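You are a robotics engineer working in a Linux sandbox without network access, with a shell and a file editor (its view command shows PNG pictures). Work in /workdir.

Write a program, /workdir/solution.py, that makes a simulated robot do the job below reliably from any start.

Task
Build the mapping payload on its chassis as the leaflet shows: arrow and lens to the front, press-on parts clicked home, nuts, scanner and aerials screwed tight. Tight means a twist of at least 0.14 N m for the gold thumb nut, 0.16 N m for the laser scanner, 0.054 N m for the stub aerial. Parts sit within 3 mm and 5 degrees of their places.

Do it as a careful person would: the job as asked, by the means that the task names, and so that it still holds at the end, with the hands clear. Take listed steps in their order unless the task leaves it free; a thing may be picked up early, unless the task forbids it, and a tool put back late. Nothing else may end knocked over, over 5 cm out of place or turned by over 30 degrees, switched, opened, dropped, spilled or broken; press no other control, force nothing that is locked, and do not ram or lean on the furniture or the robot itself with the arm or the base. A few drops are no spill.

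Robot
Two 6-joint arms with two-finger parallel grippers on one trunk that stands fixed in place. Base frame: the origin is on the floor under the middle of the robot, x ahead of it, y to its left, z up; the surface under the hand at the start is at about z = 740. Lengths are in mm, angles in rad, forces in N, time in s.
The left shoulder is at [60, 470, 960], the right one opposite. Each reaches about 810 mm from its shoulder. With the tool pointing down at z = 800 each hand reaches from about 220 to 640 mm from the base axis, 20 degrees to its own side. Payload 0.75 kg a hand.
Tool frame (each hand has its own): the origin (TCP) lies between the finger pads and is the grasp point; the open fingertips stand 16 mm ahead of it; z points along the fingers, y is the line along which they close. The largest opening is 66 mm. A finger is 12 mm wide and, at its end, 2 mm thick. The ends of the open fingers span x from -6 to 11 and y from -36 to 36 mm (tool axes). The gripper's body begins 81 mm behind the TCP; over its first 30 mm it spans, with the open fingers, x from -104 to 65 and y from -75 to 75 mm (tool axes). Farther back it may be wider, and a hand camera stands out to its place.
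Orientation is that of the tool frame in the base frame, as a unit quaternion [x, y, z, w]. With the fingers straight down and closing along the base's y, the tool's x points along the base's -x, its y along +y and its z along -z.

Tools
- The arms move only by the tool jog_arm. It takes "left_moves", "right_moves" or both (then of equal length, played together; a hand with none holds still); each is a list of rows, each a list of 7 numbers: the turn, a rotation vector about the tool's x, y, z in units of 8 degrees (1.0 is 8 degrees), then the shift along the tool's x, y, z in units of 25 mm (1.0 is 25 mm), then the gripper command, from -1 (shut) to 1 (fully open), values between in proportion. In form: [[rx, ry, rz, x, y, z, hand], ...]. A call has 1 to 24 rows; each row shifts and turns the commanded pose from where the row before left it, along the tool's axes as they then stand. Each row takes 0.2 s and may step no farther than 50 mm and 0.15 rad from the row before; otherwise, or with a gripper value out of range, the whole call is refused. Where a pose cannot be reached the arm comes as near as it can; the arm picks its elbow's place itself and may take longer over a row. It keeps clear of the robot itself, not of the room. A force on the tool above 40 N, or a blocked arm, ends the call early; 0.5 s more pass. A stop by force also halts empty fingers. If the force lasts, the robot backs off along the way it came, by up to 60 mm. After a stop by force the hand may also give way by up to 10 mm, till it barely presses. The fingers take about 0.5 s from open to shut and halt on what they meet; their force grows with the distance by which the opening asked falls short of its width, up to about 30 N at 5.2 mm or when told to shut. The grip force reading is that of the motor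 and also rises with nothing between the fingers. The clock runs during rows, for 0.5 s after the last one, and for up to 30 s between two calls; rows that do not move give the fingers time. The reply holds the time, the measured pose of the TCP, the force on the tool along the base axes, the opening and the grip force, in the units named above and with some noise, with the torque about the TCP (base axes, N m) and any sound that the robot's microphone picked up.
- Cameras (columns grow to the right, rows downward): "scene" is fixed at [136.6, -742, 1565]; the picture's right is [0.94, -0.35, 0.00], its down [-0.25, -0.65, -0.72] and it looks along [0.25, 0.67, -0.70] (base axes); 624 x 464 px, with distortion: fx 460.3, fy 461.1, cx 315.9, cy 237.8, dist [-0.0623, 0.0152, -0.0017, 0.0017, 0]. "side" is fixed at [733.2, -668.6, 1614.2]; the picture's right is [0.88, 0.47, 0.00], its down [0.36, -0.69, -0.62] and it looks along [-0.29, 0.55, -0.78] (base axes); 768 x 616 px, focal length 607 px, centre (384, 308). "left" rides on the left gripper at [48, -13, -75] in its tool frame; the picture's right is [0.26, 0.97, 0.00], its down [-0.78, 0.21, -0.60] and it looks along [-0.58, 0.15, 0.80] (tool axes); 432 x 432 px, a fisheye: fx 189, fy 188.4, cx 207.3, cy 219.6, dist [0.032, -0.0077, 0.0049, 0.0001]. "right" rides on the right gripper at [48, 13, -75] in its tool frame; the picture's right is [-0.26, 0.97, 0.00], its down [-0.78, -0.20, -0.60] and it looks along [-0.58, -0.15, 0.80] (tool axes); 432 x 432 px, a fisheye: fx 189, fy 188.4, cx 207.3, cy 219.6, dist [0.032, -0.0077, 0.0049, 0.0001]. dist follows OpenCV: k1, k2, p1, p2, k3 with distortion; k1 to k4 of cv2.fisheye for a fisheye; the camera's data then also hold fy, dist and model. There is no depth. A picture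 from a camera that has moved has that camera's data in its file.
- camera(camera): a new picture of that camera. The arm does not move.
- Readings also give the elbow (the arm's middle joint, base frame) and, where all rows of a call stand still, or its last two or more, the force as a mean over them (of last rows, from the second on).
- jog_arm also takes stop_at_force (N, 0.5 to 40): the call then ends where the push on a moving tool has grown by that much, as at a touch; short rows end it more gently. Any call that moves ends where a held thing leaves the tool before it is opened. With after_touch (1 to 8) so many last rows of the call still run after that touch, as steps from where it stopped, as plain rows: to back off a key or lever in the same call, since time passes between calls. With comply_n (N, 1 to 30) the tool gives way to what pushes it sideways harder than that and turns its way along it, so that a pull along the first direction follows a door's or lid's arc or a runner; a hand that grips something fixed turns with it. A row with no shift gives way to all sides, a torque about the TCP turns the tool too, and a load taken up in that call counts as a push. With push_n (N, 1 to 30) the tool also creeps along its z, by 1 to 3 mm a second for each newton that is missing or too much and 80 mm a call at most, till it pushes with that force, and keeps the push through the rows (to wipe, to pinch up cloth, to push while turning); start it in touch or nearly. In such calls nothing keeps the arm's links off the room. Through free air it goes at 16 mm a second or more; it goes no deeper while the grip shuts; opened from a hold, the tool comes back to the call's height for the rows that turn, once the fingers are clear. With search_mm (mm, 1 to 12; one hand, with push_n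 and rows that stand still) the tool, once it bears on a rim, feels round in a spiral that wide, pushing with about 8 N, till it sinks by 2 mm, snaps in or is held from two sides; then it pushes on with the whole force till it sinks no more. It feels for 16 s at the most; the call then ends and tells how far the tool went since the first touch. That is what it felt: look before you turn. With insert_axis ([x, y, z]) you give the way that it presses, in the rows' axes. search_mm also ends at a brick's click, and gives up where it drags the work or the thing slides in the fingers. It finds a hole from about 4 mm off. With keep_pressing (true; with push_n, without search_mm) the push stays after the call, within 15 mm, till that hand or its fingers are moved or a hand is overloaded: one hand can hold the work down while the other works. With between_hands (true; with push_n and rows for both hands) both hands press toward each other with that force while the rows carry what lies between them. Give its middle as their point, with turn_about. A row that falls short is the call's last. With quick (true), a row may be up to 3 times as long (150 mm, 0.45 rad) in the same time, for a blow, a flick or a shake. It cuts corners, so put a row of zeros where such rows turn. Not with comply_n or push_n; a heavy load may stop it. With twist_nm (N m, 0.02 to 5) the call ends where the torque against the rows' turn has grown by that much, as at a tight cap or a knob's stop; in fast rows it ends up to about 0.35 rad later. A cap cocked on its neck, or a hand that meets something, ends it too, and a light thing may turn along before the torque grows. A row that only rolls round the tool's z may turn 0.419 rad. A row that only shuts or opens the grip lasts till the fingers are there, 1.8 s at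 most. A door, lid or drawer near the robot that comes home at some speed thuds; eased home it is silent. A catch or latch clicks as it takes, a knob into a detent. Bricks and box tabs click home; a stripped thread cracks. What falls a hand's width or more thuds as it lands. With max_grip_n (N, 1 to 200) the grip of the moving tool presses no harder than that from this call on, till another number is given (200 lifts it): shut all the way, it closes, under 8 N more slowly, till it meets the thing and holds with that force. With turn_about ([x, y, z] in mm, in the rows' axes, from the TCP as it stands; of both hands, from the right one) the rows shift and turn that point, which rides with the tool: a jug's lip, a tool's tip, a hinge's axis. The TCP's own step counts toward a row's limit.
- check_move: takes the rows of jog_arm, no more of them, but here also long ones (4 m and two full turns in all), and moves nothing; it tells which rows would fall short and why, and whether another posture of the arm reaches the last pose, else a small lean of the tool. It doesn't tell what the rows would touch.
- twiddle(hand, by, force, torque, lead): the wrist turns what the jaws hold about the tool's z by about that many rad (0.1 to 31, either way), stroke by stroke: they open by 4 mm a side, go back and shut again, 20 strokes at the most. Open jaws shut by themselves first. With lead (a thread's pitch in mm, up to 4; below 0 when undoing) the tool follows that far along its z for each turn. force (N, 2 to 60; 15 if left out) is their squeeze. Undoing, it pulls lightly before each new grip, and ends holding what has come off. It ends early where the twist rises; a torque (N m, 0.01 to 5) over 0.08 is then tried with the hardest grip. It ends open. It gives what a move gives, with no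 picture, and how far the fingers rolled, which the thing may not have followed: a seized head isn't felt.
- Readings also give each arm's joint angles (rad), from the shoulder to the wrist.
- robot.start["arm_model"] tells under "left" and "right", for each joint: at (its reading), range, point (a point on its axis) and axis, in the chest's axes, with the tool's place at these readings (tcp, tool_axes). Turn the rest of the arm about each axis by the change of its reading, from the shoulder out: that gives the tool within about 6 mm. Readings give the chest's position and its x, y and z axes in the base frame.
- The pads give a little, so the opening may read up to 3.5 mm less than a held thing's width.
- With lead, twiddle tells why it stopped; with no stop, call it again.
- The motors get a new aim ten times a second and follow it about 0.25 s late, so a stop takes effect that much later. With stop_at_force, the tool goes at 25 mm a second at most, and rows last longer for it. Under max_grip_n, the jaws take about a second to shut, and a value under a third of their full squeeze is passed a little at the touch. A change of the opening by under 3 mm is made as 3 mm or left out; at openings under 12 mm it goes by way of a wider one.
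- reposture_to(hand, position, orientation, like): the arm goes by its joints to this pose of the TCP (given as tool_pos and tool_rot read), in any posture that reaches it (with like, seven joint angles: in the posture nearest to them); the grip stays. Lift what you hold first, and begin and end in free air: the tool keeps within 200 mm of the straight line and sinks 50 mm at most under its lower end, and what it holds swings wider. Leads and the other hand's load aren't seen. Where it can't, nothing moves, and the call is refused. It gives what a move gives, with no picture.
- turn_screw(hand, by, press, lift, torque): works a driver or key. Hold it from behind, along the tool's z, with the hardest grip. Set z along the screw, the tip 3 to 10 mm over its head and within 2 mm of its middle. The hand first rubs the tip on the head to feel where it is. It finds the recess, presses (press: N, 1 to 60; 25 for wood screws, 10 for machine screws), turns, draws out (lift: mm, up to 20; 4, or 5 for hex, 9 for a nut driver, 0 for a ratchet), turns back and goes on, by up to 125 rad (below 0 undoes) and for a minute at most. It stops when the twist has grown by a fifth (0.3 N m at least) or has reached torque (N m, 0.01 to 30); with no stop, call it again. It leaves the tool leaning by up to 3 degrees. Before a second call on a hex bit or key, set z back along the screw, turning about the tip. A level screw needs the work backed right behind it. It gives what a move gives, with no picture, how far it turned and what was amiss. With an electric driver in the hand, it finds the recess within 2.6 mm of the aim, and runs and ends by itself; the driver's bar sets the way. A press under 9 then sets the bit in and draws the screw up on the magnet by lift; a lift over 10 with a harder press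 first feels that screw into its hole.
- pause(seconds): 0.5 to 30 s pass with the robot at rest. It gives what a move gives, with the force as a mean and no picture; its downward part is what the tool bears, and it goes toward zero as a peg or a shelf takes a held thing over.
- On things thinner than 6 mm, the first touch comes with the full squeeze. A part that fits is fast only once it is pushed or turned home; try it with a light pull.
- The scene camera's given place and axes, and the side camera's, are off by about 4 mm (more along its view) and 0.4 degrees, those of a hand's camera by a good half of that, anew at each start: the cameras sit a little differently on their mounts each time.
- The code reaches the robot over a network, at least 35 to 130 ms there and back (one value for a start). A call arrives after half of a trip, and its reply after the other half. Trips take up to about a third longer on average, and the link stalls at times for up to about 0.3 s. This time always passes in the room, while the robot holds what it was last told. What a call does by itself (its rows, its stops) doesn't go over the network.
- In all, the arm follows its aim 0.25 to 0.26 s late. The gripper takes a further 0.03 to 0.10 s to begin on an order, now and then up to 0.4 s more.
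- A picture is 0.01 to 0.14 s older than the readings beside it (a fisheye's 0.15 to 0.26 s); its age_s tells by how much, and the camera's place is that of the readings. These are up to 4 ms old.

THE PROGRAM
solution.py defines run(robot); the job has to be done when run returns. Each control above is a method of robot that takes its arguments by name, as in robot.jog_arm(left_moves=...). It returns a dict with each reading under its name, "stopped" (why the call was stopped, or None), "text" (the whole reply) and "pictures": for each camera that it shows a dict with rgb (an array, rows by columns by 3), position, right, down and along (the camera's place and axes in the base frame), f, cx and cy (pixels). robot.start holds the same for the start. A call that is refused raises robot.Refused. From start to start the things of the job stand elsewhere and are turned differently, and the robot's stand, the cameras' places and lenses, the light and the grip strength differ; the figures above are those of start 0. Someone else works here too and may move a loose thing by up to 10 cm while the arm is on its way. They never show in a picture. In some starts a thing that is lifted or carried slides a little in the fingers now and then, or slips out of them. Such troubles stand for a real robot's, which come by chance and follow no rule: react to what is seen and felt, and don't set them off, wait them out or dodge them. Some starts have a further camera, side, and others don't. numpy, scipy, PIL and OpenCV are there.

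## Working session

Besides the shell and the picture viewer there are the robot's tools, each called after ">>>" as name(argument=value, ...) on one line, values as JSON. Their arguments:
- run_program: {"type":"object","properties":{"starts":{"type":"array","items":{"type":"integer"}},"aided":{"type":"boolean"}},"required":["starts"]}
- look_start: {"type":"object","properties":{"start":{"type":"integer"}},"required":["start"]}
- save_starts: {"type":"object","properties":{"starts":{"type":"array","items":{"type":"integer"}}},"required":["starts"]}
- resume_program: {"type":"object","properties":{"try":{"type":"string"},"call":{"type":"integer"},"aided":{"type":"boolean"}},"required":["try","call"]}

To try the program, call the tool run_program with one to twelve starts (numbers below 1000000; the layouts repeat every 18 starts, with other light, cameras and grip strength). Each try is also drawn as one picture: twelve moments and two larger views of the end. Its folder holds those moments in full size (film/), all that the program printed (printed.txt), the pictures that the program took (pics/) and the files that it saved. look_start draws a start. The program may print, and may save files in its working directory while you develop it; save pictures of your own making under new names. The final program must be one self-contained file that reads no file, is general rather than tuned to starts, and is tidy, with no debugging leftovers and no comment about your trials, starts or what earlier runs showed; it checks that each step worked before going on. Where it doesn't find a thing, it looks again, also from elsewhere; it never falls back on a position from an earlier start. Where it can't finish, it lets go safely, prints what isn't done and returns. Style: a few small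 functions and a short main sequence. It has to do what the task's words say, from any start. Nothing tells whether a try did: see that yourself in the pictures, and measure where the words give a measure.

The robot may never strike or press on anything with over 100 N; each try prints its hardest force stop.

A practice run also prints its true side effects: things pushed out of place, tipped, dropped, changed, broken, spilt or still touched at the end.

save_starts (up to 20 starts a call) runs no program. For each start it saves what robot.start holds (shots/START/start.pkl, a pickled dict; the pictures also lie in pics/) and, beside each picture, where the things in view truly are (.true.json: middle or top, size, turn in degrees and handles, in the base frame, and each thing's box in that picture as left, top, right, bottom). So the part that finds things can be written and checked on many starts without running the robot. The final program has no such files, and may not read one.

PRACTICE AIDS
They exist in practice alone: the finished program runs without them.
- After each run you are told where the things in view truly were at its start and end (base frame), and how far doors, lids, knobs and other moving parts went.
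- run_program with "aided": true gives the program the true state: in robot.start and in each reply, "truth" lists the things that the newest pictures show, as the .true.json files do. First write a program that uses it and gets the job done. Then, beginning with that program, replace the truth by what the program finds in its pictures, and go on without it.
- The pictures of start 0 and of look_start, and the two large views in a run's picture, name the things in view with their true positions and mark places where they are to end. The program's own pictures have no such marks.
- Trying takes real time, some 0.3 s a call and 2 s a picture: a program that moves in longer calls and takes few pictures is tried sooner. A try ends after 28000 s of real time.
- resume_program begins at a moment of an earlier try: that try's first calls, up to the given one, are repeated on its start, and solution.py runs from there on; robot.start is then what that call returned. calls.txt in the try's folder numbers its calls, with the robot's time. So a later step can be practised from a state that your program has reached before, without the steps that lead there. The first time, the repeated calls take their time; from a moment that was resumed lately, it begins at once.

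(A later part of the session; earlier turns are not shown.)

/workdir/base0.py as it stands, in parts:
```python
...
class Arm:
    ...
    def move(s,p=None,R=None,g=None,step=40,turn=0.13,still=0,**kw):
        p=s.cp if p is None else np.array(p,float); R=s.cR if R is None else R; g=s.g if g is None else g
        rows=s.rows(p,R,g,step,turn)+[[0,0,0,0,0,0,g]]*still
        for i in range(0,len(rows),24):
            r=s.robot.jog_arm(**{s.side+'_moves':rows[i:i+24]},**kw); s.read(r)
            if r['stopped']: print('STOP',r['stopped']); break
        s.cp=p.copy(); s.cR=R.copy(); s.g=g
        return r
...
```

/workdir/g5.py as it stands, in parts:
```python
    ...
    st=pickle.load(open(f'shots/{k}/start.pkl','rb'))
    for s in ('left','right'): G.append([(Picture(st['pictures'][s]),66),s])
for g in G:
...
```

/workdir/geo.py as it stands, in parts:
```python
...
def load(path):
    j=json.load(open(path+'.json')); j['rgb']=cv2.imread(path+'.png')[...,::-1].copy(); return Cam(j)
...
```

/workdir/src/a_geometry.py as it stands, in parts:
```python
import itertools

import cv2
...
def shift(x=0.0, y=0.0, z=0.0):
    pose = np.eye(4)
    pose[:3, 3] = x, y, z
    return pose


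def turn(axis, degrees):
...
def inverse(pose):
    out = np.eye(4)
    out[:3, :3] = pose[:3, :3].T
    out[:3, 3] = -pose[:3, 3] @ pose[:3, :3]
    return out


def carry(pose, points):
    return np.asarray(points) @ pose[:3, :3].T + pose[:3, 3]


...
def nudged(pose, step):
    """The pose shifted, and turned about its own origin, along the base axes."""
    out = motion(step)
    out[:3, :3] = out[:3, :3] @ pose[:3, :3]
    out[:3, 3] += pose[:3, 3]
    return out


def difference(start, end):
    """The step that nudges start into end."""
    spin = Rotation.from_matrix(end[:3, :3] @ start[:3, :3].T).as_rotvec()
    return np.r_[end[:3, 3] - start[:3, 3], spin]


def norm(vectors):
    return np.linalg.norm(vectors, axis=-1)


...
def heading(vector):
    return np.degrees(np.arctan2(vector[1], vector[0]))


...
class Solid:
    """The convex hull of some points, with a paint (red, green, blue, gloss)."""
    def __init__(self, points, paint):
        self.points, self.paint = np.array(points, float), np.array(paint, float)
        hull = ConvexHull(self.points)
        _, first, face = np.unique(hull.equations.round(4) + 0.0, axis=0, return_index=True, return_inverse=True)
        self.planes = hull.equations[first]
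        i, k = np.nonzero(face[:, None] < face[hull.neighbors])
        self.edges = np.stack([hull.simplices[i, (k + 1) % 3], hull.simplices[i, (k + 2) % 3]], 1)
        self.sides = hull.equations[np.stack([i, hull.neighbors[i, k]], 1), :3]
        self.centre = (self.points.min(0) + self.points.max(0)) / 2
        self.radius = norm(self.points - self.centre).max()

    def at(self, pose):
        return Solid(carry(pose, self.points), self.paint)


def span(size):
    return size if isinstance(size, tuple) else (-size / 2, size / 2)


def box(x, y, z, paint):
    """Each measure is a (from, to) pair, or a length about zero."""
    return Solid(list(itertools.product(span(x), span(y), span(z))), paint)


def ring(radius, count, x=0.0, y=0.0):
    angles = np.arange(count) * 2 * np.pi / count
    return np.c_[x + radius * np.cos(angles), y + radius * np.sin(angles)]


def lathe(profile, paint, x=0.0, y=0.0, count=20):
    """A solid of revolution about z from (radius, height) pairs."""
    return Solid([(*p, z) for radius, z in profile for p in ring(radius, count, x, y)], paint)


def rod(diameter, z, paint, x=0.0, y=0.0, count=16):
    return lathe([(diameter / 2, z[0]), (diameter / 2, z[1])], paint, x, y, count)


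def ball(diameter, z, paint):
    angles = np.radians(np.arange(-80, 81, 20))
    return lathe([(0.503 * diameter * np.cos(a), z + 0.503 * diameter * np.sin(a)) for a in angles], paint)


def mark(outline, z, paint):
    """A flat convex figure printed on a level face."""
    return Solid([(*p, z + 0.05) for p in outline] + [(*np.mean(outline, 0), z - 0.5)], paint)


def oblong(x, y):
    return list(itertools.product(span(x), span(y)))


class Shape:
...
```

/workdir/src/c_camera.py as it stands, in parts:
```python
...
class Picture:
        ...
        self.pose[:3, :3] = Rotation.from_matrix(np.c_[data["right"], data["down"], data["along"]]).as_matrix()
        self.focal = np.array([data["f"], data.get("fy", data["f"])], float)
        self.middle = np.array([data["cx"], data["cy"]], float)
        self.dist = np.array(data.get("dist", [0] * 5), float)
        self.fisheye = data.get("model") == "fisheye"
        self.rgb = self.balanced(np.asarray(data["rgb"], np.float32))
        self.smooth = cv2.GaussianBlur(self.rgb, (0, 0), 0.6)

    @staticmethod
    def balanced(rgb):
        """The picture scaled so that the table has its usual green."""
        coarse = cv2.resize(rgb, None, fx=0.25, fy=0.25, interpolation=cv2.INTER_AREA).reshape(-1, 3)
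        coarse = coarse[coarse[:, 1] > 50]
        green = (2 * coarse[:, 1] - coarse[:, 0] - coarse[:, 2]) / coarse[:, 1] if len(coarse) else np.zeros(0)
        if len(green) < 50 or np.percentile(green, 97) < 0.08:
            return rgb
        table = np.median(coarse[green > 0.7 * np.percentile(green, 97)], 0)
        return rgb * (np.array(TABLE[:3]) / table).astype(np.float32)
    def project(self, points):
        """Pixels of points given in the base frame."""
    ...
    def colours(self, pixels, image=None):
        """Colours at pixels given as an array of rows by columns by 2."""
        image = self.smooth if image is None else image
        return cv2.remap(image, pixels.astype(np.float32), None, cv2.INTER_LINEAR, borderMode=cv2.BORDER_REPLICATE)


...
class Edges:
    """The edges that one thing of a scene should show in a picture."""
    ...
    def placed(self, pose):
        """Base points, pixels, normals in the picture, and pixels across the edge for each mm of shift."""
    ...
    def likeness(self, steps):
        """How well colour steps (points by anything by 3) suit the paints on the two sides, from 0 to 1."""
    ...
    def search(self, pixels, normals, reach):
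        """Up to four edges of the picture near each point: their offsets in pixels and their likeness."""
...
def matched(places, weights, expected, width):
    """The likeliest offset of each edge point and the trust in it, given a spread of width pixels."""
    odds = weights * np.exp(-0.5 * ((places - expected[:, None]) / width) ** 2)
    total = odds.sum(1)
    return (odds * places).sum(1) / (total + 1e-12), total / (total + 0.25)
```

View /workdir/v/m.png

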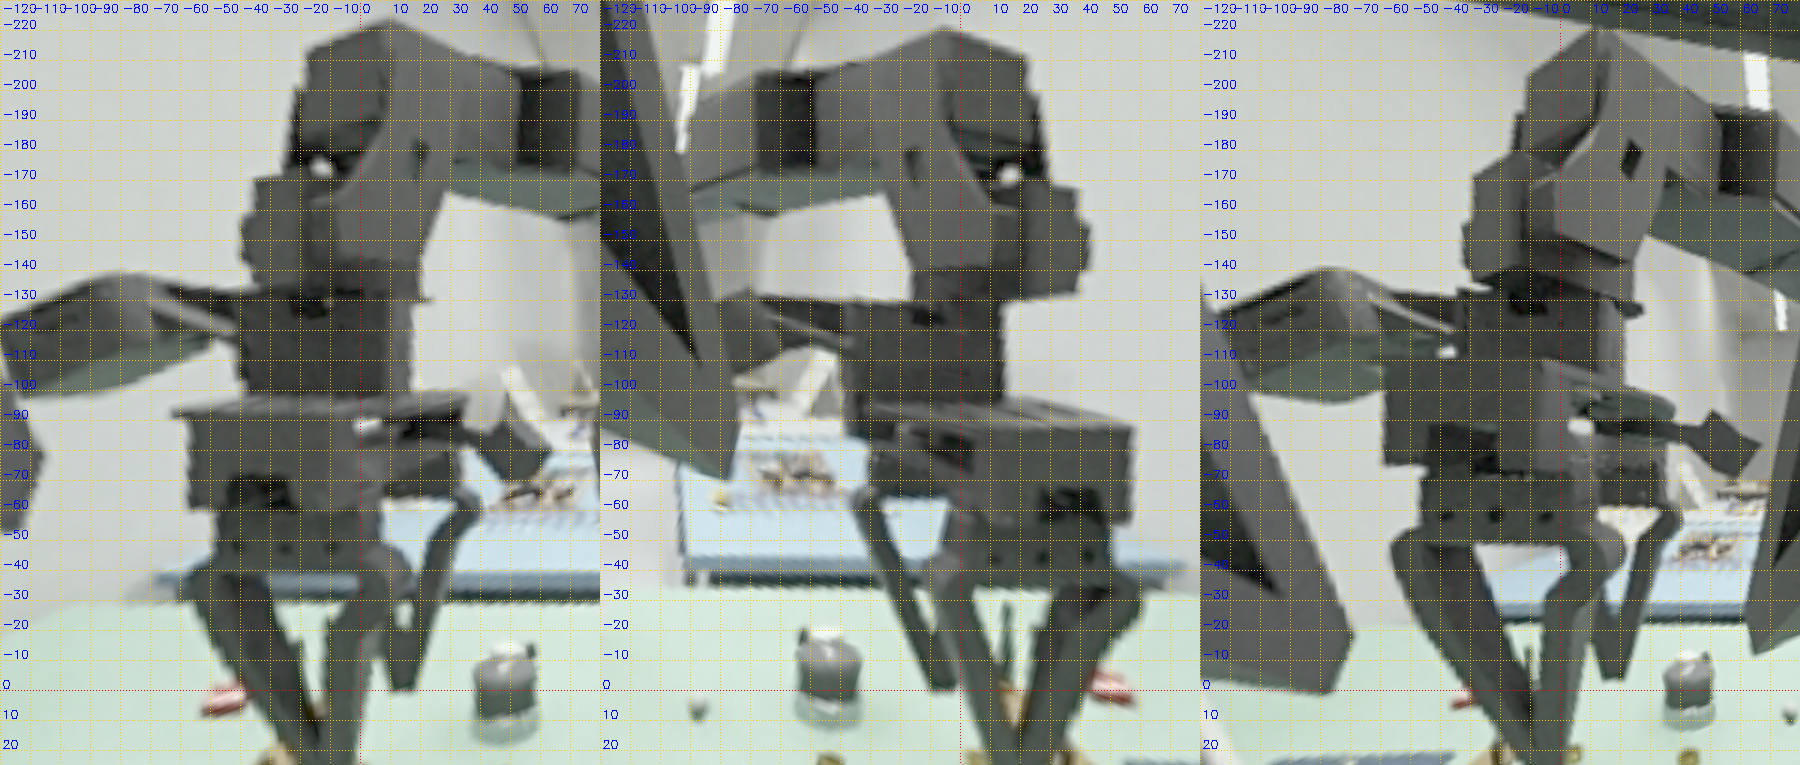

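```bash
cd /workdir; python3 - <<'EOF'
s=open('src/a_geometry.py').read()
s=s.replace('''        self.radius = norm(self.points - self.centre).max()

    def cast(self, eye, rays):''','''        self.radius = norm(self.points - self.centre).max()

    def distance(self, points):
        """About how far each point lies outside the shape; below zero inside."""
        found = np.full(len(points), 50.0)
        near = norm(points[:, None] - self.centres) < self.radii + 15
        for i in np.flatnonzero(near.any(0)):
            planes = self.solids[i].planes
            found[near[:, i]] = np.minimum(found[near[:, i]], (points[near[:, i]] @ planes[:, :3].T + planes[:, 3]).max(1))
        return found

    @functools.cached_property
    def skin(self):
        """Points a few mm apart along the edges."""
        a, b = self.points[self.edges[:, 0]], self.points[self.edges[:, 1]]
        points = np.vstack([np.linspace(p, q, int(norm(p - q) / 3) + 2) for p, q in zip(a, b)])
        outermost = np.argsort(-norm(points - self.centre))
        return points[outermost[np.unique((points[outermost] / 2.5).round(), axis=0, return_index=True)[1]]]

    def cast(self, eye, rays):''').replace("import itertools\n","import functools\nimport itertools\n")
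open('src/a_geometry.py','w').write(s)
EOF
cat > src/b_parts.py <<'EOF'
# ----------------------------------------------------------------------------
# The things of the job. A part's frame lies in the middle of its underside and
# is square to the chassis once the part is built in; the front is -x.
# ----------------------------------------------------------------------------

TABLE, ANYTHING = (150, 185, 160, 0.2), (120, 120, 120, 1.0)
GREY, STEEL, BLACK, HOLE = (112, 115, 110, 0.35), (150, 152, 150, 0.6), (42, 45, 42, 0.4), (25, 25, 22, 0.5)
WHITE, GOLD, YELLOW, BEIGE = (215, 222, 210, 0.2), (150, 130, 55, 0.45), (190, 165, 80, 0.3), (200, 200, 165, 0.25)
RED, WINE, ORANGE, WOOD = (165, 50, 46, 0.3), (105, 24, 22, 0.5), (205, 120, 75, 0.25), (125, 108, 68, 0.25)
BLUE, NAVY, LAMINATE, SLATE = (52, 88, 165, 0.25), (55, 68, 80, 0.3), (48, 72, 55, 0.4), (80, 84, 81, 0.35)

PLATE_Z = 21.0
DAMPER_PINS = [(x, y) for y in (96, -96) for x in (19, -19)]
POSTS = [(-56, 112, 34), (-56, -112, 58)]
AERIAL_STUDS = [(58, 62), (58, -62)]
DECK_STUDS = (56, -56)


def pocket(x, y, size, lengths, z, wall, paint):
    """Four walls round an opening of the given size."""
    sides = [box((size[0] / 2, size[0] / 2 + wall), lengths[1], z, paint).at(turn("z", a)) for a in (0, 180)]
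    ends = [box(lengths[0], (size[1] / 2, size[1] / 2 + wall), z, paint).at(turn("z", a)) for a in (0, 180)]
    return [solid.at(shift(x, y)) for solid in sides + ends]


def chassis_shape():
    fittings = (
        [rod(4.4, (0, 5), STEEL, x, y, 10) for x, y in DAMPER_PINS]
        + [rod(d, z, GOLD, x, y, 12) for x, y in AERIAL_STUDS for d, z in ((11.7, (0, 3.7)), (6, (3.7, 11)))]
        + [rod(7.5, (0, height), BLACK, x, y, 12) for x, y, height in POSTS]
        + [rod(3, (height, height + 4.5), STEEL, x, y, 8) for x, y, height in POSTS]
        + pocket(-54, 0, (12.8, 34.8), (12.8, 34.8), (0, 11.7), 3.1, RED)
        + [box((-68, 69), 243.4, (-1.8, 0), GREY)])
    return Shape([solid.at(shift(z=PLATE_Z)) for solid in fittings], box((-80, 79), 269.4, (0, 2.6), STEEL))


def deck_shape():
    return Shape(
        box(58, 212, (0, 3), STEEL), [rod(4.8, (3, 62), STEEL, 0, y, 10) for y in DECK_STUDS],
        pocket(0, 0, (46, 71.2), (31.8, 21), (3, 7.6), 2.8, BLACK), mark(oblong((14, 19), 50), 3, YELLOW),
        pocket(0, 79, (22.8, 20.8), (17.9, 16.5), (3, 7.5), 2.5, ORANGE),
        pocket(0, -78, (25, 23), (19.8, 17.9), (3, 7.5), 2.5, WHITE),
        [mark(ring(3.9, 12, x, y), 3, ANYTHING) for x, y in DAMPER_PINS])


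def board_shape():
    return Shape(
        box(45, 70, (0, 6), LAMINATE), box(23.6, 23.6, (6, 9), WHITE),
        [box(28, (y - 4.9, y + 4.9), (6, 9), BLACK) for y in (26, -26)], [rod(3.1, (9, 16), STEEL, 0, y, 8) for y in (26, -26)],
        [mark(oblong((x - 2, x + 2), (y - 3, y + 3)), 7.4, BEIGE) for x in (18, -18) for y in (-30, -10, 10, 30)])


def sink_shape():
    tabs = [box((20.4, 22.8), (y - 3, y + 3), (2.4, 17.3), WINE).at(turn("z", a)) for y in (15, -15) for a in (0, 90, 180, 270)]
    return Shape(box(45.6, 62, (0, 2.4), WINE), box(39.3, 39.5, (2.4, 13.3), WINE), tabs,
                 [mark(ring(2.2, 10, 0, y), 2.4, ANYTHING) for y in (26, -26)])


def camera_shape():
    forward = shift(-12, 0, 19) @ turn("y", -90)
    return Shape(box(24, 21.4, (0, 30), WHITE), [rod(d, z, BLACK).at(forward) for d, z in ((17.4, (0, 9.6)), (18.7, (9.6, 16.3)))])


def sensor_shape():
    arrow = [mark([(-8.4, 0), (0.2, 6), (0.2, -6)], 19.5, WHITE), mark(oblong((0.2, 7.4), 4.4), 19.5, WHITE)]
    return Shape(box(21.8, 20, (0, 19.5), ORANGE), arrow)


def bridge_shape():
    return Shape(box(47.8, 132, (42.2, 45.5), NAVY), rod(9.4, (45.5, 53), STEEL),
                 [rod(14.3, (0, 42.2), NAVY, 0, y) for y in DECK_STUDS], [mark(ring(2.9, 10, 0, y), 45.5, HOLE) for y in DECK_STUDS])


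SHAPES = {
    "chassis": chassis_shape(), "deck": deck_shape(), "board": board_shape(), "heat sink": sink_shape(),
    "camera": camera_shape(), "motion sensor": sensor_shape(), "bridge": bridge_shape(),
    "damper": Shape(rod(13.4, (0, 3.2), BLUE), ball(16, 8, BLUE), rod(13.4, (12.7, 16), BLUE), rod(6.5, (16, 21.2), BLUE, count=12),
                    mark(ring(2.5, 10), 0, HOLE).at(turn("x", 180))),
    "fan": Shape(box(40, 40, (0, 10.6), BLACK), mark(ring(6.8, 16), 10.9, WHITE)),
    "nut": Shape(rod(20, (3.1, 12.3), GOLD, count=24), rod(11, (0, 3.1), GOLD), mark(ring(2.6, 10), 12.3, HOLE)),
    "scanner": Shape(rod(56, (0, 18.3), STEEL, count=36), rod(51.4, (18.3, 41.4), HOLE, count=36),
                     lathe([(27.4, 41.4), (27.4, 48.1), (24.9, 51)], SLATE, count=36)),
    "marker": Shape(ball(16, 13, (190, 195, 185, 0.25)), rod(9, (0, 6), BLACK)),
    "drive": Shape(box(11.4, 34, (0, 44), RED), mark(oblong((21.3, 36.9), 27.7), 5.7, WHITE).at(turn("y", -90))),
    "aerial": Shape(rod(13.5, (0, 9.2), GOLD, count=12), lathe([(6.65, 9.2), (6.65, 38.6), (5.2, 41)], BLACK, count=12),
                    lathe([(5.2, 41), (4.15, 75.4), (2.6, 77)], BLACK, count=12)),
}

# The turn about z after which a part looks the same again; 0 for round ones.
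SYMMETRY = {"damper": 0, "nut": 0, "scanner": 0, "marker": 0, "aerial": 0, "fan": 90, "board": 180, "heat sink": 180, "bridge": 180}

# Parts that come lying on their side: their pose over a spot of the table.
LYING = {
    "damper": shift(-8, 0, 8) @ turn("y", 90),
    "camera": shift(0, -15, 11) @ turn("x", -90),
    "drive": shift(-22, 0, 6) @ turn("y", 90),
}

# The hand, in its tool frame.
TIP = np.array([4.0, 0.0, 16.0])
MOUNT = {side: shift(47.65, 12.6 * sign, -74.65) for side, sign in (("left", -1), ("right", 1))}
MOUNT["left"][:3, :3] = Rotation.from_matrix([[0.2562, -0.7755, -0.577], [0.9666, 0.2055, 0.153], [0, -0.597, 0.8023]]).as_matrix()
MOUNT["right"][:3, :3] = MOUNT["left"][:3, :3] * [[-1, 1, 1], [1, -1, -1], [-1, 1, 1]]


def finger_piece(outline, y):
    """A piece of a finger from its outline in x and z; the finger tapers toward its tip."""
    return Solid([(x, np.sign(y) * (abs(y) + np.interp(z, (-55, -38.2, 16), face)), z) for x, z in outline
                  for face in ((6.7, 5, -0.34), (24.4, 22.4, 0.8))], BLACK)


@functools.lru_cache(None)
def fingers_shape(gap):
    """The fingers as a camera sees them."""
    knuckle = [(21.9 + 6.9 * np.cos(a), -50.3 + 6.9 * np.sin(a)) for a in np.radians(np.arange(-90, 46, 22.5))]
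    outlines = [
        [(-0.4, 16), (9.2, 16), (2.2, 1.2), (-11, -38.2), (-20.6, -38.2)],
        [(-11, -38.2), (-20.6, -38.2), (-26.9, -55.2), (-16.7, -55.2)],
        [(-0.4, 16), (9.2, 16), (20.2, -38.2), (10, -38.2), (2.2, 1.2)],
        [(20.2, -38.2), (10, -38.2), (14.2, -46.2)] + knuckle,
        oblong((-17.3, 22.1), (-79.6, -55.2))]
    return Shape([finger_piece(outline, y) for outline in outlines for y in (gap / 2 + 1e-3, -gap / 2 - 1e-3)],
                 box((-25, 17.4), 150, (-98, -76.2), BLACK))


@functools.lru_cache(None)
def hand_shape(side, gap):
    """All the room that a hand takes up."""
    outlines = [[(-1, 16), (9.5, 16), (20.5, -38.2), (-21, -38.2)], [(20.5, -38.2), (-21, -38.2), (30, -50), (-28, -55), (25, -76), (-20, -76)]]
    camera = [(20, -84), (20, -98), (38, -76), (56, -68), (68, -82), (52, -97)]
    bracket = [(-104, -97), (-112, -124), (-70, -142), (-30, -132), (-30, -110)]
    return Shape([finger_piece(outline, y) for outline in outlines for y in (gap / 2 + 1e-3, -gap / 2 - 1e-3)],
                 box((-24, 24), 152, (-100, -74), BLACK), rod(80, (-225, -128), BLACK, count=8),
                 Solid([(x, MOUNT[side][1, 3] + y, z) for x, z in camera for y in (-12, 12)], BLACK),
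                 Solid([(x, y, z) for x, z in bracket for y in (-23, 23)], BLACK))


EOF
cat > src/d_arm.py <<'EOF'
# ----------------------------------------------------------------------------
# The arms: six joints each, counted the same way on both sides
# ----------------------------------------------------------------------------

SHOULDER = {"left": np.array([60.0, 470.0, 960.0]), "right": np.array([60.0, -470.0, 960.0])}
UPPER_ARM, FOREARM, HAND = np.array([59.5, 0.0, 300.0]), 300.0, 199.8
LINKS = [(0, 0, 0), (0, 0, 0), UPPER_ARM, (0, 0, FOREARM), (0, 0, 0), (0, 0, 0)]
AXES = "zyyzyz"
MASSES = [(1, 0.79, (20, 0, 206)), (2, 0.73, (0, 0, 187)), (5, 0.87, (-9, 0, 105))]
LOWEST = np.array([-2.0, -1.2, 0.47, -2.4, 0.2, -2.9])
HIGHEST = np.array([2.0, 1.17, 2.9, 2.4, 2.0, 2.9])
STIFFNESS = np.array([43.0, 265.0, 227.0, 10.4, 37.0, 10.4])


def frames(side, joints):
    """The frames of the six joints, then that of the tool."""
    out = [shift(*SHOULDER[side])]
    for link, axis, angle in zip(LINKS, AXES, np.degrees(joints)):
        out.append(out[-1] @ shift(*link) @ turn(axis, angle))
    return out[1:] + [out[-1] @ shift(z=HAND)]


def tool_pose(side, joints):
    return frames(side, joints)[-1]


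def jacobian(side, joints, point):
    """The shift of a point on the tool, and its turn, for each joint's turn."""
    chain = frames(side, joints)
    axes = np.array([frame[:3, "xyz".index(axis)] for frame, axis in zip(chain, AXES)])
    return np.c_[np.cross(axes, point - np.array(chain)[:6, :3, 3]), axes].T


def weight_torques(side, joints):
    chain = frames(side, joints)
    return sum(-9.81e-3 * mass * jacobian(side, joints, carry(chain[link], centre))[2] * (np.arange(6) <= link)
               for link, mass, centre in MASSES)


def solve(side, poses):
    """The joints, elbow up, for any number of tool poses; the arm is straight where it falls short."""
    x, y, z = np.moveaxis(poses[..., :3, 3] - HAND * poses[..., :3, 2] - SHOULDER[side], -1, 0)
    upper, crook = norm(UPPER_ARM), np.arctan2(UPPER_ARM[0], UPPER_ARM[2])
    bend = np.arccos(np.clip((x * x + y * y + z * z - upper ** 2 - FOREARM ** 2) / (2 * upper * FOREARM), -1, 1))
    waist = np.arctan2(y, x)
    rise = np.arctan2(np.hypot(x, y), z) - np.arctan2(FOREARM * np.sin(bend), upper + FOREARM * np.cos(bend))
    forearm = Rotation.from_euler("ZY", np.stack([waist, rise + bend], -1).reshape(-1, 2)).as_matrix()
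    wrist = forearm.reshape(*x.shape, 3, 3).swapaxes(-1, -2) @ poses[..., :3, :3]
    return np.stack([waist, rise - crook, bend + crook, np.arctan2(wrist[..., 1, 2], wrist[..., 0, 2]),
                     np.arccos(np.clip(wrist[..., 2, 2], -1, 1)), np.arctan2(wrist[..., 2, 1], -wrist[..., 2, 0])], -1)


def leeway(joints):
    """How far the joints are from the nearest limit."""
    return np.minimum(joints - LOWEST, HIGHEST - joints).min(-1)


class Arm:
    """An arm as its motors read it. Its soft joints trail their aim; the lag is learnt and aimed off."""

    def __init__(self, robot, side):
        self.robot, self.side = robot, side
        self.read(robot.start)
        self.aim, self.opening = self.joints.copy(), 66.0
        self.goal, self.way = self.joints.copy(), np.zeros(6)
        self.lag = np.c_[np.zeros(6), [0.002, 0.017, 0.006, 0.003, 0.005, 0.002]]
        self.lag_doubt = np.tile(np.diag([0.01, 0.003]) ** 2, (6, 1, 1))

    def read(self, reply):
        sign = 1 if self.side == "right" else -1
        steps = np.delete(reply[f"{self.side}_joint angles"], 2) * [sign, 1, 1, sign, 1, sign]
        tool = tool_pose(self.side, steps)
        slope = jacobian(self.side, steps, tool[:3, 3])[:3]
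        miss = np.array(reply[f"{self.side}_tool_pos"]) - tool[:3, 3]
        self.joints = steps + slope.T @ np.linalg.solve(slope @ slope.T + 150 ** 2 * np.eye(3), miss)
        self.gap = reply[f"{self.side}_finger_gap"]
        self.force = np.array(reply.get(f"{self.side}_mean force", reply[f"{self.side}_force"]))
        self.torque = np.array(reply[f"{self.side}_ft_torque"])
        self.reply = reply

    def send(self, aims, **options):
        """Aims the joints at each of aims in turn, a row each or more where the step is long."""
        rows, pose = [], tool_pose(self.side, self.aim)
        for aim in aims:
            whole = difference(pose, tool_pose(self.side, aim))
            count = int(max(norm(whole[:3]) / 42, norm(whole[3:]) / 0.13, np.abs(aim - self.aim).max() / 0.2)) + 1
            for joints in np.linspace(self.aim, aim, count + 1)[1:]:
                onward = tool_pose(self.side, joints)
                step = difference(np.eye(4), inverse(pose) @ onward)
                rows.append([*(step[3:] / np.radians(8)).tolist(), *(step[:3] / 25).tolist(), float(self.opening / 33 - 1)])
                pose = onward
            self.aim = np.array(aim)
        clicked = False
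        for first in range(0, len(rows), 24):
            self.read(self.robot.jog_arm(**{f"{self.side}_moves": rows[first:first + 24]}, **options))
            clicked |= "click" in self.reply["text"]
            if self.reply["stopped"]:
                break
        return clicked

    def aimed(self, joints, way):
        """The aim that brings the joints to rest there, each coming the given way."""
        return joints - self.lag[:, 0] + self.lag[:, 1] * way

    def follow(self, path, pace=0.1, rest=1):
        """Leads the joints through free air along path, easing in and out, and learns from where they stop."""
        path = np.array([self.joints, *path])
        lengths = np.r_[0, np.cumsum(np.abs(np.diff(path, axis=0) * [1.5, 1.5, 1.2, 0.7, 0.8, 0.6]).max(1) + 1e-9)]
        marks = lengths[-1] * (1 - np.cos(np.linspace(0, np.pi, int(lengths[-1] / pace) + 3))) / 2
        points = np.stack([np.interp(marks, lengths, column) for column in path.T], 1)
        aims = []
        for before, point in zip(points, points[1:]):
            self.way = np.where(np.abs(point - before) > 1e-4, np.sign(point - before), self.way)
            aims.append(self.aimed(point, self.way))
        self.send(aims + aims[-1:] * rest)
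        self.goal = path[-1]
        self.learn(path[0], lengths[-1])

    def learn(self, start, travel):
        """Updates each joint's middle lag and its friction from where it came to rest."""
        for j, way in enumerate(self.way):
            doubt, slope = self.lag_doubt[j], np.array([1, -way])
            doubt += np.diag([0.006, 0.002]) ** 2 * min(travel + 0.03, 1.0)
            miss = self.joints[j] - self.aim[j] - self.lag[j] @ slope
            if abs(self.joints[j] - start[j]) > 0.001:
                gain = doubt @ slope / (slope @ doubt @ slope + 0.002 ** 2)
                self.lag[j] += gain * miss
                doubt -= np.outer(gain, slope @ doubt)

    def grip(self, opening, **options):
        self.opening = float(np.clip(opening, 0, 66))
        self.send([self.aim] * 2, **options)


EOF
python3 - <<'EOF'
import sys; sys.path.insert(0,'/workdir')
from dev import *
print(np.abs(MOUNT['right']-np.load('/workdir/dims_mount_right.npy')).max(),np.abs(MOUNT['left']-np.load('/workdir/dims_mount_left.npy')).max())
u=np.array([.3,.5,1.2,.4,.9,-1]); print(solve('left',tool_pose('left',u)),weight_torques('left',u))
print({k:len(s.skin) for k,s in SHAPES.items()},len(hand_shape('left',30).skin))
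t=time.time(); fingers_shape(31); print(time.time()-t)
EOF
```

```text
0.04099616001902007 0.07270142375004696
[ 0.3  0.5  1.2  0.4  0.9 -1. ] [ 0.    8.35  4.37 -0.32  0.45 -0.01]
{'chassis': 1594, 'deck': 1169, 'board': 444, 'heat sink': 468, 'camera': 240, 'motion sensor': 107, 'bridge': 834, 'damper': 166, 'fan': 161, 'nut': 161, 'scanner': 992, 'marker': 142, 'drive': 173, 'aerial': 360} 1647
0.0022373199462890625
```

```bash
cd /workdir; cat > src/e_world.py <<'EOF'
# ----------------------------------------------------------------------------
# What the robot believes: one Kalman filter over the arms' errors and all poses
# ----------------------------------------------------------------------------

OFFSETS, GIVE, STRAY, CAMERA = slice(0, 6), slice(6, 12), slice(12, 18), slice(18, 24)
STRAY_SPREAD = np.array([0.001, 0.0012, 0.0015, 0.003, 0.003, 0.003])
ARM_SPREAD = np.r_[[0.015, 0.015, 0.02, 0.04, 0.035, 0.04], [0, 0.001, 0.002, 0.008, 0.008, 0], STRAY_SPREAD, [2.2] * 3, [0.004] * 3]
CHANCE = np.random.default_rng(1).normal(size=(1500, 6))


def spread(across, height, tilt, yaw):
    """The covariance of a pose from its errors in mm and degrees."""
    return np.diag([across, across, height, *np.radians([tilt, tilt, yaw])]) ** 2


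def both(rotation):
    return np.kron(np.eye(2), rotation[:3, :3])


def lever(arm):
    """Carries a small motion from one point of a body to another, arm away."""
    out = np.eye(6)
    out[:3, 3:] = np.cross(np.eye(3), arm).T
    return out


class Thing:
    """Something on the table, or in a hand; then its place is kept in the tool frame."""

    def __init__(self, kind, shape, pose, slot):
        self.kind, self.shape, self.place, self.slot = kind, shape, pose, slot
        self.holder, self.built, self.lost = None, False, False

    @property
    def pose(self):
        return self.holder.pose @ self.place if self.holder else self.place

    @property
    def centre(self):
        return carry(self.pose, self.shape.centre)


class Hand(Arm):
    """An arm with what the pictures have shown of its errors."""

    def __init__(self, robot, side, slot):
        super().__init__(robot, side)
        self.slot, self.errors, self.seen_at, self.load = slot, np.zeros(24), self.joints.copy(), None

    def error(self, joints):
        return self.errors[OFFSETS] + self.errors[GIVE] * weight_torques(self.side, joints) + self.errors[STRAY]

    def read(self, reply):
        super().read(reply)
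        self.known = None

    @property
    def true_joints(self):
        return self.joints + self.error(self.joints)

    @property
    def pose(self):
        if self.known is None:
            self.known = tool_pose(self.side, self.true_joints)
        return self.known

    def joints_for(self, pose):
        joints = solve(self.side, pose)
        return joints - self.error(joints)


def located(picture, scene, index, doubt):
    """Fits a thing of the scene to the picture within its doubt: pose, quality, and the weighted edge equations."""
    shape, guess = scene[index]
    edges = Edges(picture, scene, index, 120)
    if len(edges.points) < 10:
        return None
    points, _, normals, gain = edges.placed(guess)
    slope = np.c_[gain, np.cross(points - guess[:3, 3], gain)]
    blur = np.sqrt(((slope @ doubt) * slope).sum(1).mean())
    starts = [guess]
    if blur > 2:
        steps = CHANCE[:int(min(40 * blur ** 2, 1500))] @ np.linalg.cholesky(doubt).T
        moved = points[:, None] + steps[:, :3] + np.cross(steps[:, 3:], (points - guess[:3, 3])[:, None])
        pixels = picture.project(moved)
        rises = sum(picture.colours(pixels, image) * normals[:, None, k:k + 1] for k, image in enumerate(picture.slopes))
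        starts += [nudged(guess, steps[k]) for k in np.argsort(-edges.likeness(rises).mean(0))[:3]]
    fits = [settled(picture, scene, index, start, doubt, blur > 1) for start in starts]
    return max(fits, key=lambda fit: fit[1])


def settled(picture, scene, index, pose, doubt, wide):
    shape, guess = scene[index]
    pull, scene = np.linalg.inv(doubt), list(scene)
    for reach, widths in [(6, (3, 2, 1.4)), (3, (1.4, 1, 0.7)), (2, (0.7, 0.6))][0 if wide else 1:]:
        scene[index] = shape, pose
        edges = Edges(picture, scene, index, int(np.clip(6 * shape.radius, 150, 450)))
        if len(edges.points) < 10:
            return pose, 0.0, None, None
        points, pixels, normals, gain = edges.placed(pose)
        places, weights = edges.search(pixels, normals, reach)
        slope, step = np.c_[gain, np.cross(points - pose[:3, 3], gain)], np.zeros(6)
        for width in np.repeat(widths, 2):
            offsets, trust = matched(places, weights, slope @ step, width)
            weight = trust / (width ** 2 + (0.25 * norm(gain)) ** 2) / 3
            firm = (slope.T * weight) @ slope
            step = np.linalg.solve(firm + pull, (slope.T * weight) @ offsets + pull @ difference(pose, guess))
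        pose = nudged(pose, step)
    return pose, trust.mean(), firm, (slope.T * weight) @ (offsets - slope @ step)


class World:
    def __init__(self, robot):
        self.robot, self.things = robot, []
        self.hands = [Hand(robot, side, slice(24 * i, 24 * i + 24)) for i, side in enumerate(SHOULDER)]
        self.doubt = np.diag(np.tile(ARM_SPREAD, 2) ** 2 + 1e-14)

    def add(self, kind, pose, doubt, shape=None):
        size = len(self.doubt)
        thing = Thing(kind, shape or SHAPES[kind], pose, slice(size, size + 6))
        self.doubt = np.pad(self.doubt, (0, 6))
        self.things.append(thing)
        self.reset(thing, pose, doubt)
        return thing

    def reset(self, thing, pose, doubt, holder=None):
        """Starts anew with a thing at this pose in the base frame, on its own or held."""
        frame = inverse(holder.pose) if holder else np.eye(4)
        thing.place, thing.holder, thing.lost = frame @ pose, holder, False
        self.doubt[thing.slot], self.doubt[:, thing.slot] = 0, 0
        self.doubt[thing.slot, thing.slot] = both(frame) @ doubt @ both(frame).T

    def loosen(self, thing, doubt):
        frame = both(inverse(thing.holder.pose)) if thing.holder else np.eye(6)
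        self.doubt[thing.slot, thing.slot] += frame @ doubt @ frame.T

    def hand_slope(self, hand, point):
        """How a point that rides on a hand moves with the filter's state."""
        slope = np.zeros((6, len(self.doubt)))
        joints = jacobian(hand.side, hand.true_joints, point)
        slope[:, hand.slot][:, :18] = np.c_[joints, joints * weight_torques(hand.side, hand.joints), joints]
        return slope

    def thing_slope(self, thing):
        slope = self.hand_slope(thing.holder, thing.pose[:3, 3]) if thing.holder else np.zeros((6, len(self.doubt)))
        slope[:, thing.slot] = both(thing.holder.pose) if thing.holder else np.eye(6)
        return slope

    def camera_slope(self, hand, point):
        slope = self.hand_slope(hand, point)
        slope[:, hand.slot][:, CAMERA] = lever(point - self.camera_pose(hand)[:3, 3]) @ both(hand.pose)
        return slope

    @staticmethod
    def camera_pose(hand):
        return hand.pose @ nudged(MOUNT[hand.side], hand.errors[CAMERA])

    def forget_stray(self):
        """The play in the joints is drawn anew as they move."""
        for hand in self.hands:
            kept = np.exp(-np.abs(hand.joints - hand.seen_at).max() / 0.3 - 0.01)
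            slots = np.arange(len(self.doubt))[hand.slot][STRAY]
            self.doubt[slots] *= kept
            self.doubt[:, slots] *= kept
            self.doubt[slots, slots] += (1 - kept ** 2) * STRAY_SPREAD ** 2
            hand.errors[STRAY] *= kept
            hand.seen_at, hand.known = hand.joints.copy(), None

    def shoot(self, hand, data=None):
        data = data or self.robot.camera(camera=hand.side)["pictures"][hand.side]
        picture = Picture(data)
        hand.joints = solve(hand.side, picture.pose @ inverse(MOUNT[hand.side]))
        self.forget_stray()
        picture.hand, picture.pose = hand, self.camera_pose(hand)
        return picture

    def scene(self, hand):
        """The things that are known, then the looking hand's fingers, then the other hand."""
        other = self.hands[hand is self.hands[0]]
        return ([(thing.shape, thing.pose) for thing in self.things if not thing.lost]
                + [(fingers_shape(round(hand.gap * 2) / 2), hand.pose), (hand_shape(other.side, round(other.gap)), other.pose)])

    def fit(self, picture, thing, least=0.3):
        """Finds a thing (None: the fingers) near where it is believed to be, and learns from it. Returns the quality."""
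        hand, scene = picture.hand, self.scene(picture.hand)
        picture.pose = self.camera_pose(hand)
        index = [t for t in self.things if not t.lost].index(thing) if thing else len(scene) - 2
        shape, pose = scene[index]
        slope = (self.thing_slope(thing) if thing else self.hand_slope(hand, pose[:3, 3])) - self.camera_slope(hand, pose[:3, 3])
        sight = carry(pose, shape.centre) - picture.pose[:3, 3]
        floor = spread(0.12, 0.12, 9 / shape.radius, 7 / shape.radius)
        floor[:3, :3] += np.outer(sight, sight) * ((0.1 + 0.001 * norm(sight)) / shape.radius) ** 2
        found = located(picture, scene, index, slope @ self.doubt @ slope.T + floor)
        if found is None or found[1] < least:
            return found[1] if found else None
        fitted, quality, firm, rest = found
        sizes, axes = np.linalg.eigh(firm + 1e-6 * np.eye(6))
        root = (axes * np.sqrt(sizes)).T
        self.update(root @ slope, root @ difference(pose, fitted) + axes.T @ rest / np.sqrt(sizes), np.eye(6) + root @ floor @ root.T)
        return quality

    def update(self, slope, miss, noise):
        """A Kalman step; a measure far from what was expected counts for less."""
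        expected = slope @ self.doubt @ slope.T
        self.surprise = miss @ np.linalg.solve(expected + noise, miss)
        gain = np.linalg.solve(expected + noise * max(1, self.surprise / 12), slope @ self.doubt).T
        change = gain @ miss
        self.doubt -= gain @ slope @ self.doubt
        self.doubt = (self.doubt + self.doubt.T) / 2
        for hand in self.hands:
            hand.errors += change[hand.slot]
            hand.known = None
        for thing in self.things:
            thing.place = nudged(thing.place, change[thing.slot])


EOF
python3 - <<'EOF'
s=open('/workdir/src/c_camera.py').read()
s=s.replace('''    @staticmethod
    def balanced(rgb):''','''    @functools.cached_property
    def slopes(self):
        """The colour steps of broad edges, to the right and downward."""
        return np.gradient(5.5 * cv2.GaussianBlur(self.rgb, (0, 0), 2), axis=(1, 0))

    @staticmethod
    def balanced(rgb):''')
open('/workdir/src/c_camera.py','w').write(s)
EOF
cat > t1.py <<'EOF'
from dev import *
NAMES={'sensor deck':'deck','red heat sink':'heat sink','orange motion sensor':'motion sensor','blue bridge':'bridge','blue damper':'damper','computer board':'board','small fan':'fan','white camera':'camera','gold thumb nut':'nut','laser scanner':'scanner','red data drive':'drive','stub aerial':'aerial'}
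def truth_pose(t):
    k=NAMES[t['name']]; sh=SHAPES[k]; R=turn('z',t['yaw']+90)
    if t['tilt']>80: R=turn('z',t['yaw']+{'damper':180,'drive':270,'camera':180}[k])@LYING[k]; R[:3,3]=0
    T=shift(*t['centre'])@R@shift(*-sh.centre)
    if k not in('deck','aerial'): T[2,3]=740+(LYING[k][2,3] if t['tilt']>80 else 0)
    return k,T
class R: pass
if __name__=='__main__':
  for s in (17,10):
    log,th=pickle.load(open(f'runs/007_start{s}/log.pkl','rb')); rb=R(); rb.start=pickle.load(open(f'shots/{s}/start.pkl','rb'))
    w=World(rb); ch=w.add('chassis',shift(560,-50 if s==17 else 0,740),spread(5,.3,.1,.3)); T0={}
    for t in th:
        k,T=truth_pose(t); x=w.add(k,T,spread(4,.3,.3,4) if k not in('deck','aerial') else spread(4,3,3,3)); T0[x]=T
    t0=time.time(); st={}
    log=sorted(log,key=lambda l:not l['name'].startswith('chassis'))
    for i,l in enumerate(log):
        h=w.hands[l['side']=='right']; h.gap=66; pic=w.shoot(h,l['pic'])
        if not hasattr(h,'f'): h.f=w.fit(pic,None); print('fingers',h.f,h.errors[CAMERA])
        near=[ch] if l['name'].startswith('chassis') else sorted(w.things[1:],key=lambda t:norm(t.centre-l['c']))[:1]
        for x in near:
            w.surprise=-1; q=w.fit(pic,x); st.setdefault(x.kind,[]).append((q or 0,w.surprise))
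    print(s,'%.1fs'%(time.time()-t0),len(log))
    for k,v in st.items(): v=np.array(v); print('  ',k,'q',np.percentile(v[:,0],[0,50]),'surprise',np.percentile(v[:,1],[50,90,100]))
    for h in w.hands: print(h.errors[:18]*1e3,h.errors[18:]*[1,1,1,1e3,1e3,1e3])
    print(ch.pose[:3,3],heading(ch.pose[:3,0]))
    print(np.array([difference(T0[x],x.pose)[[0,1,2,5]]*[1,1,1,57] for x in T0]).T)
EOF
python3 t1.py
```

```text
fingers 0.543189373916817 [ 3.13 -1.19 -2.71  0.    0.   -0.  ]
fingers 0.5224593879487534 [ 0.17  0.16 -1.07 -0.   -0.    0.  ]
17 4.1s 129
   chassis q [0.49 0.59] surprise [1.3  4.24 6.43]
   damper q [0.52 0.62] surprise [0.67 2.74 6.76]
   motion sensor q [0.6  0.69] surprise [5.07 7.32 7.9 ]
   heat sink q [0.45 0.49] surprise [1.85 3.4  3.93]
   board q [0.65 0.68] surprise [0.99 2.39 2.67]
   deck q [0.57 0.59] surprise [1.79 3.21 3.48]
   fan q [0.63 0.65] surprise [3.16 6.79 7.08]
   camera q [0.64 0.67] surprise [ 6.11 13.55 15.75]
   drive q [0.58 0.67] surprise [ 8.62 11.91 12.87]
   scanner q [0.62 0.68] surprise [1.32 1.74 1.86]
   aerial q [0.41 0.49] surprise [0.9  2.03 2.16]
   nut q [0.38 0.58] surprise [2.03 2.89 3.2 ]
   bridge q [0.57 0.66] surprise [2.47 5.65 6.62]
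[  4.25 -14.48   2.56 -16.03 -11.53  12.44   0.     1.31   0.71  -0.78  -1.33  -0.     0.29   0.11   0.58   1.    -0.19   0.07] [ 3.4  -1.27 -2.67  0.23  0.44 -1.66]
[ 10.28   0.73  -9.32 -20.63  -8.28 -38.73   0.     0.12   2.21   4.55   1.6   -0.     0.6   -1.17  -0.88  -2.04   0.03  -2.08] [ 0.76  0.18 -0.94 -3.17 -8.9  -0.29]
[555.42 -50.53 742.25] -0.007774267834648354
[[ 0.77  0.77  0.48  1.73  0.81  1.2   1.01  0.84  0.54  1.93  3.72  2.01  1.68  1.61  2.44  1.17]
 [-0.83 -1.   -0.48  0.4  -1.21 -1.09 -0.19 -0.13 -0.67 -0.7   2.41 -1.27  0.26 -0.27  1.21  0.66]
 [-1.57 -0.15 -0.27 -0.5  -0.04 -0.01  0.02 -0.08 -0.08 -0.23 -0.44 -0.06 -0.01  0.2  -0.67 -0.42]
 [ 0.19  0.23 -0.01  0.3   0.27 -0.36 -0.05 -0.1   0.26  0.44  6.64 -0.3  -0.41  0.34 -0.33  0.  ]]
fingers 0.47679877698462647 [-4.42 -1.89  1.19  0.    0.   -0.  ]
fingers 0.5049820848043801 [ 3.22  1.84 -3.76 -0.   -0.    0.  ]
10 4.5s 138
   chassis q [0.46 0.59] surprise [ 2.03  6.69 12.57]
   fan q [0.65 0.73] surprise [19.4  19.71 19.78]
   damper q [0.51 0.61] surprise [1.72 3.18 8.79]
   heat sink q [0.43 0.49] surprise [2.32 4.49 5.58]
   deck q [0.54 0.58] surprise [2.94 5.06 5.73]
   motion sensor q [0.62 0.65] surprise [2.69 3.3  3.6 ]
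   scanner q [0.57 0.63] surprise [2.7  5.76 7.64]
   nut q [0.32 0.57] surprise [2.15 6.32 7.42]
   aerial q [0.39 0.49] surprise [0.97 3.98 5.41]
   camera q [0.57 0.61] surprise [ 6.86 12.   14.01]
   drive q [0.55 0.64] surprise [ 6.55  8.72 10.14]
   bridge q [0.62 0.66] surprise [ 3.51  7.6  10.66]
   board q [0.62 0.63] surprise [1.53 4.81 6.78]
[-16.67  -0.66  -7.72  70.16  -8.16 -30.4    0.     0.63   0.93   0.99  -2.02  -0.    -0.23   0.02   0.29  -0.17   1.28  -0.17] [-4.23 -2.15  1.32 -0.9  -1.76 -1.18]
[ -3.68  -1.52  -2.69  34.51 -41.67 -12.55   0.     0.37  -0.07   4.53  -0.47  -0.     0.06  -0.78  -0.81  -0.83  -0.32  -0.16] [ 3.73  2.04 -3.7  -1.7  -6.22  1.7 ]
[560.6    5.57 742.39] 0.22356898556586546
[[ 3.19  4.48  3.54  7.66  2.82  2.37  3.49  3.99  6.03  6.46  5.91  7.67  7.8   8.19  6.69  7.38]
 [ 2.12  3.61  4.34  7.2   4.57  4.44  3.41  4.23  3.91  5.72  3.83  5.09  3.18  4.15  4.77  5.75]
 [-2.09 -0.13 -0.17 -0.44 -0.1  -0.09 -0.01 -0.12 -0.28 -0.31 -0.42 -0.01  0.04  0.28 -0.39 -0.32]
 [ 0.21  0.41  0.78 -0.07  0.29 -0.06 -0.27  0.67 -0.26 -0.02  7.05  0.24  0.06  0.32  0.15  0.17]]
```

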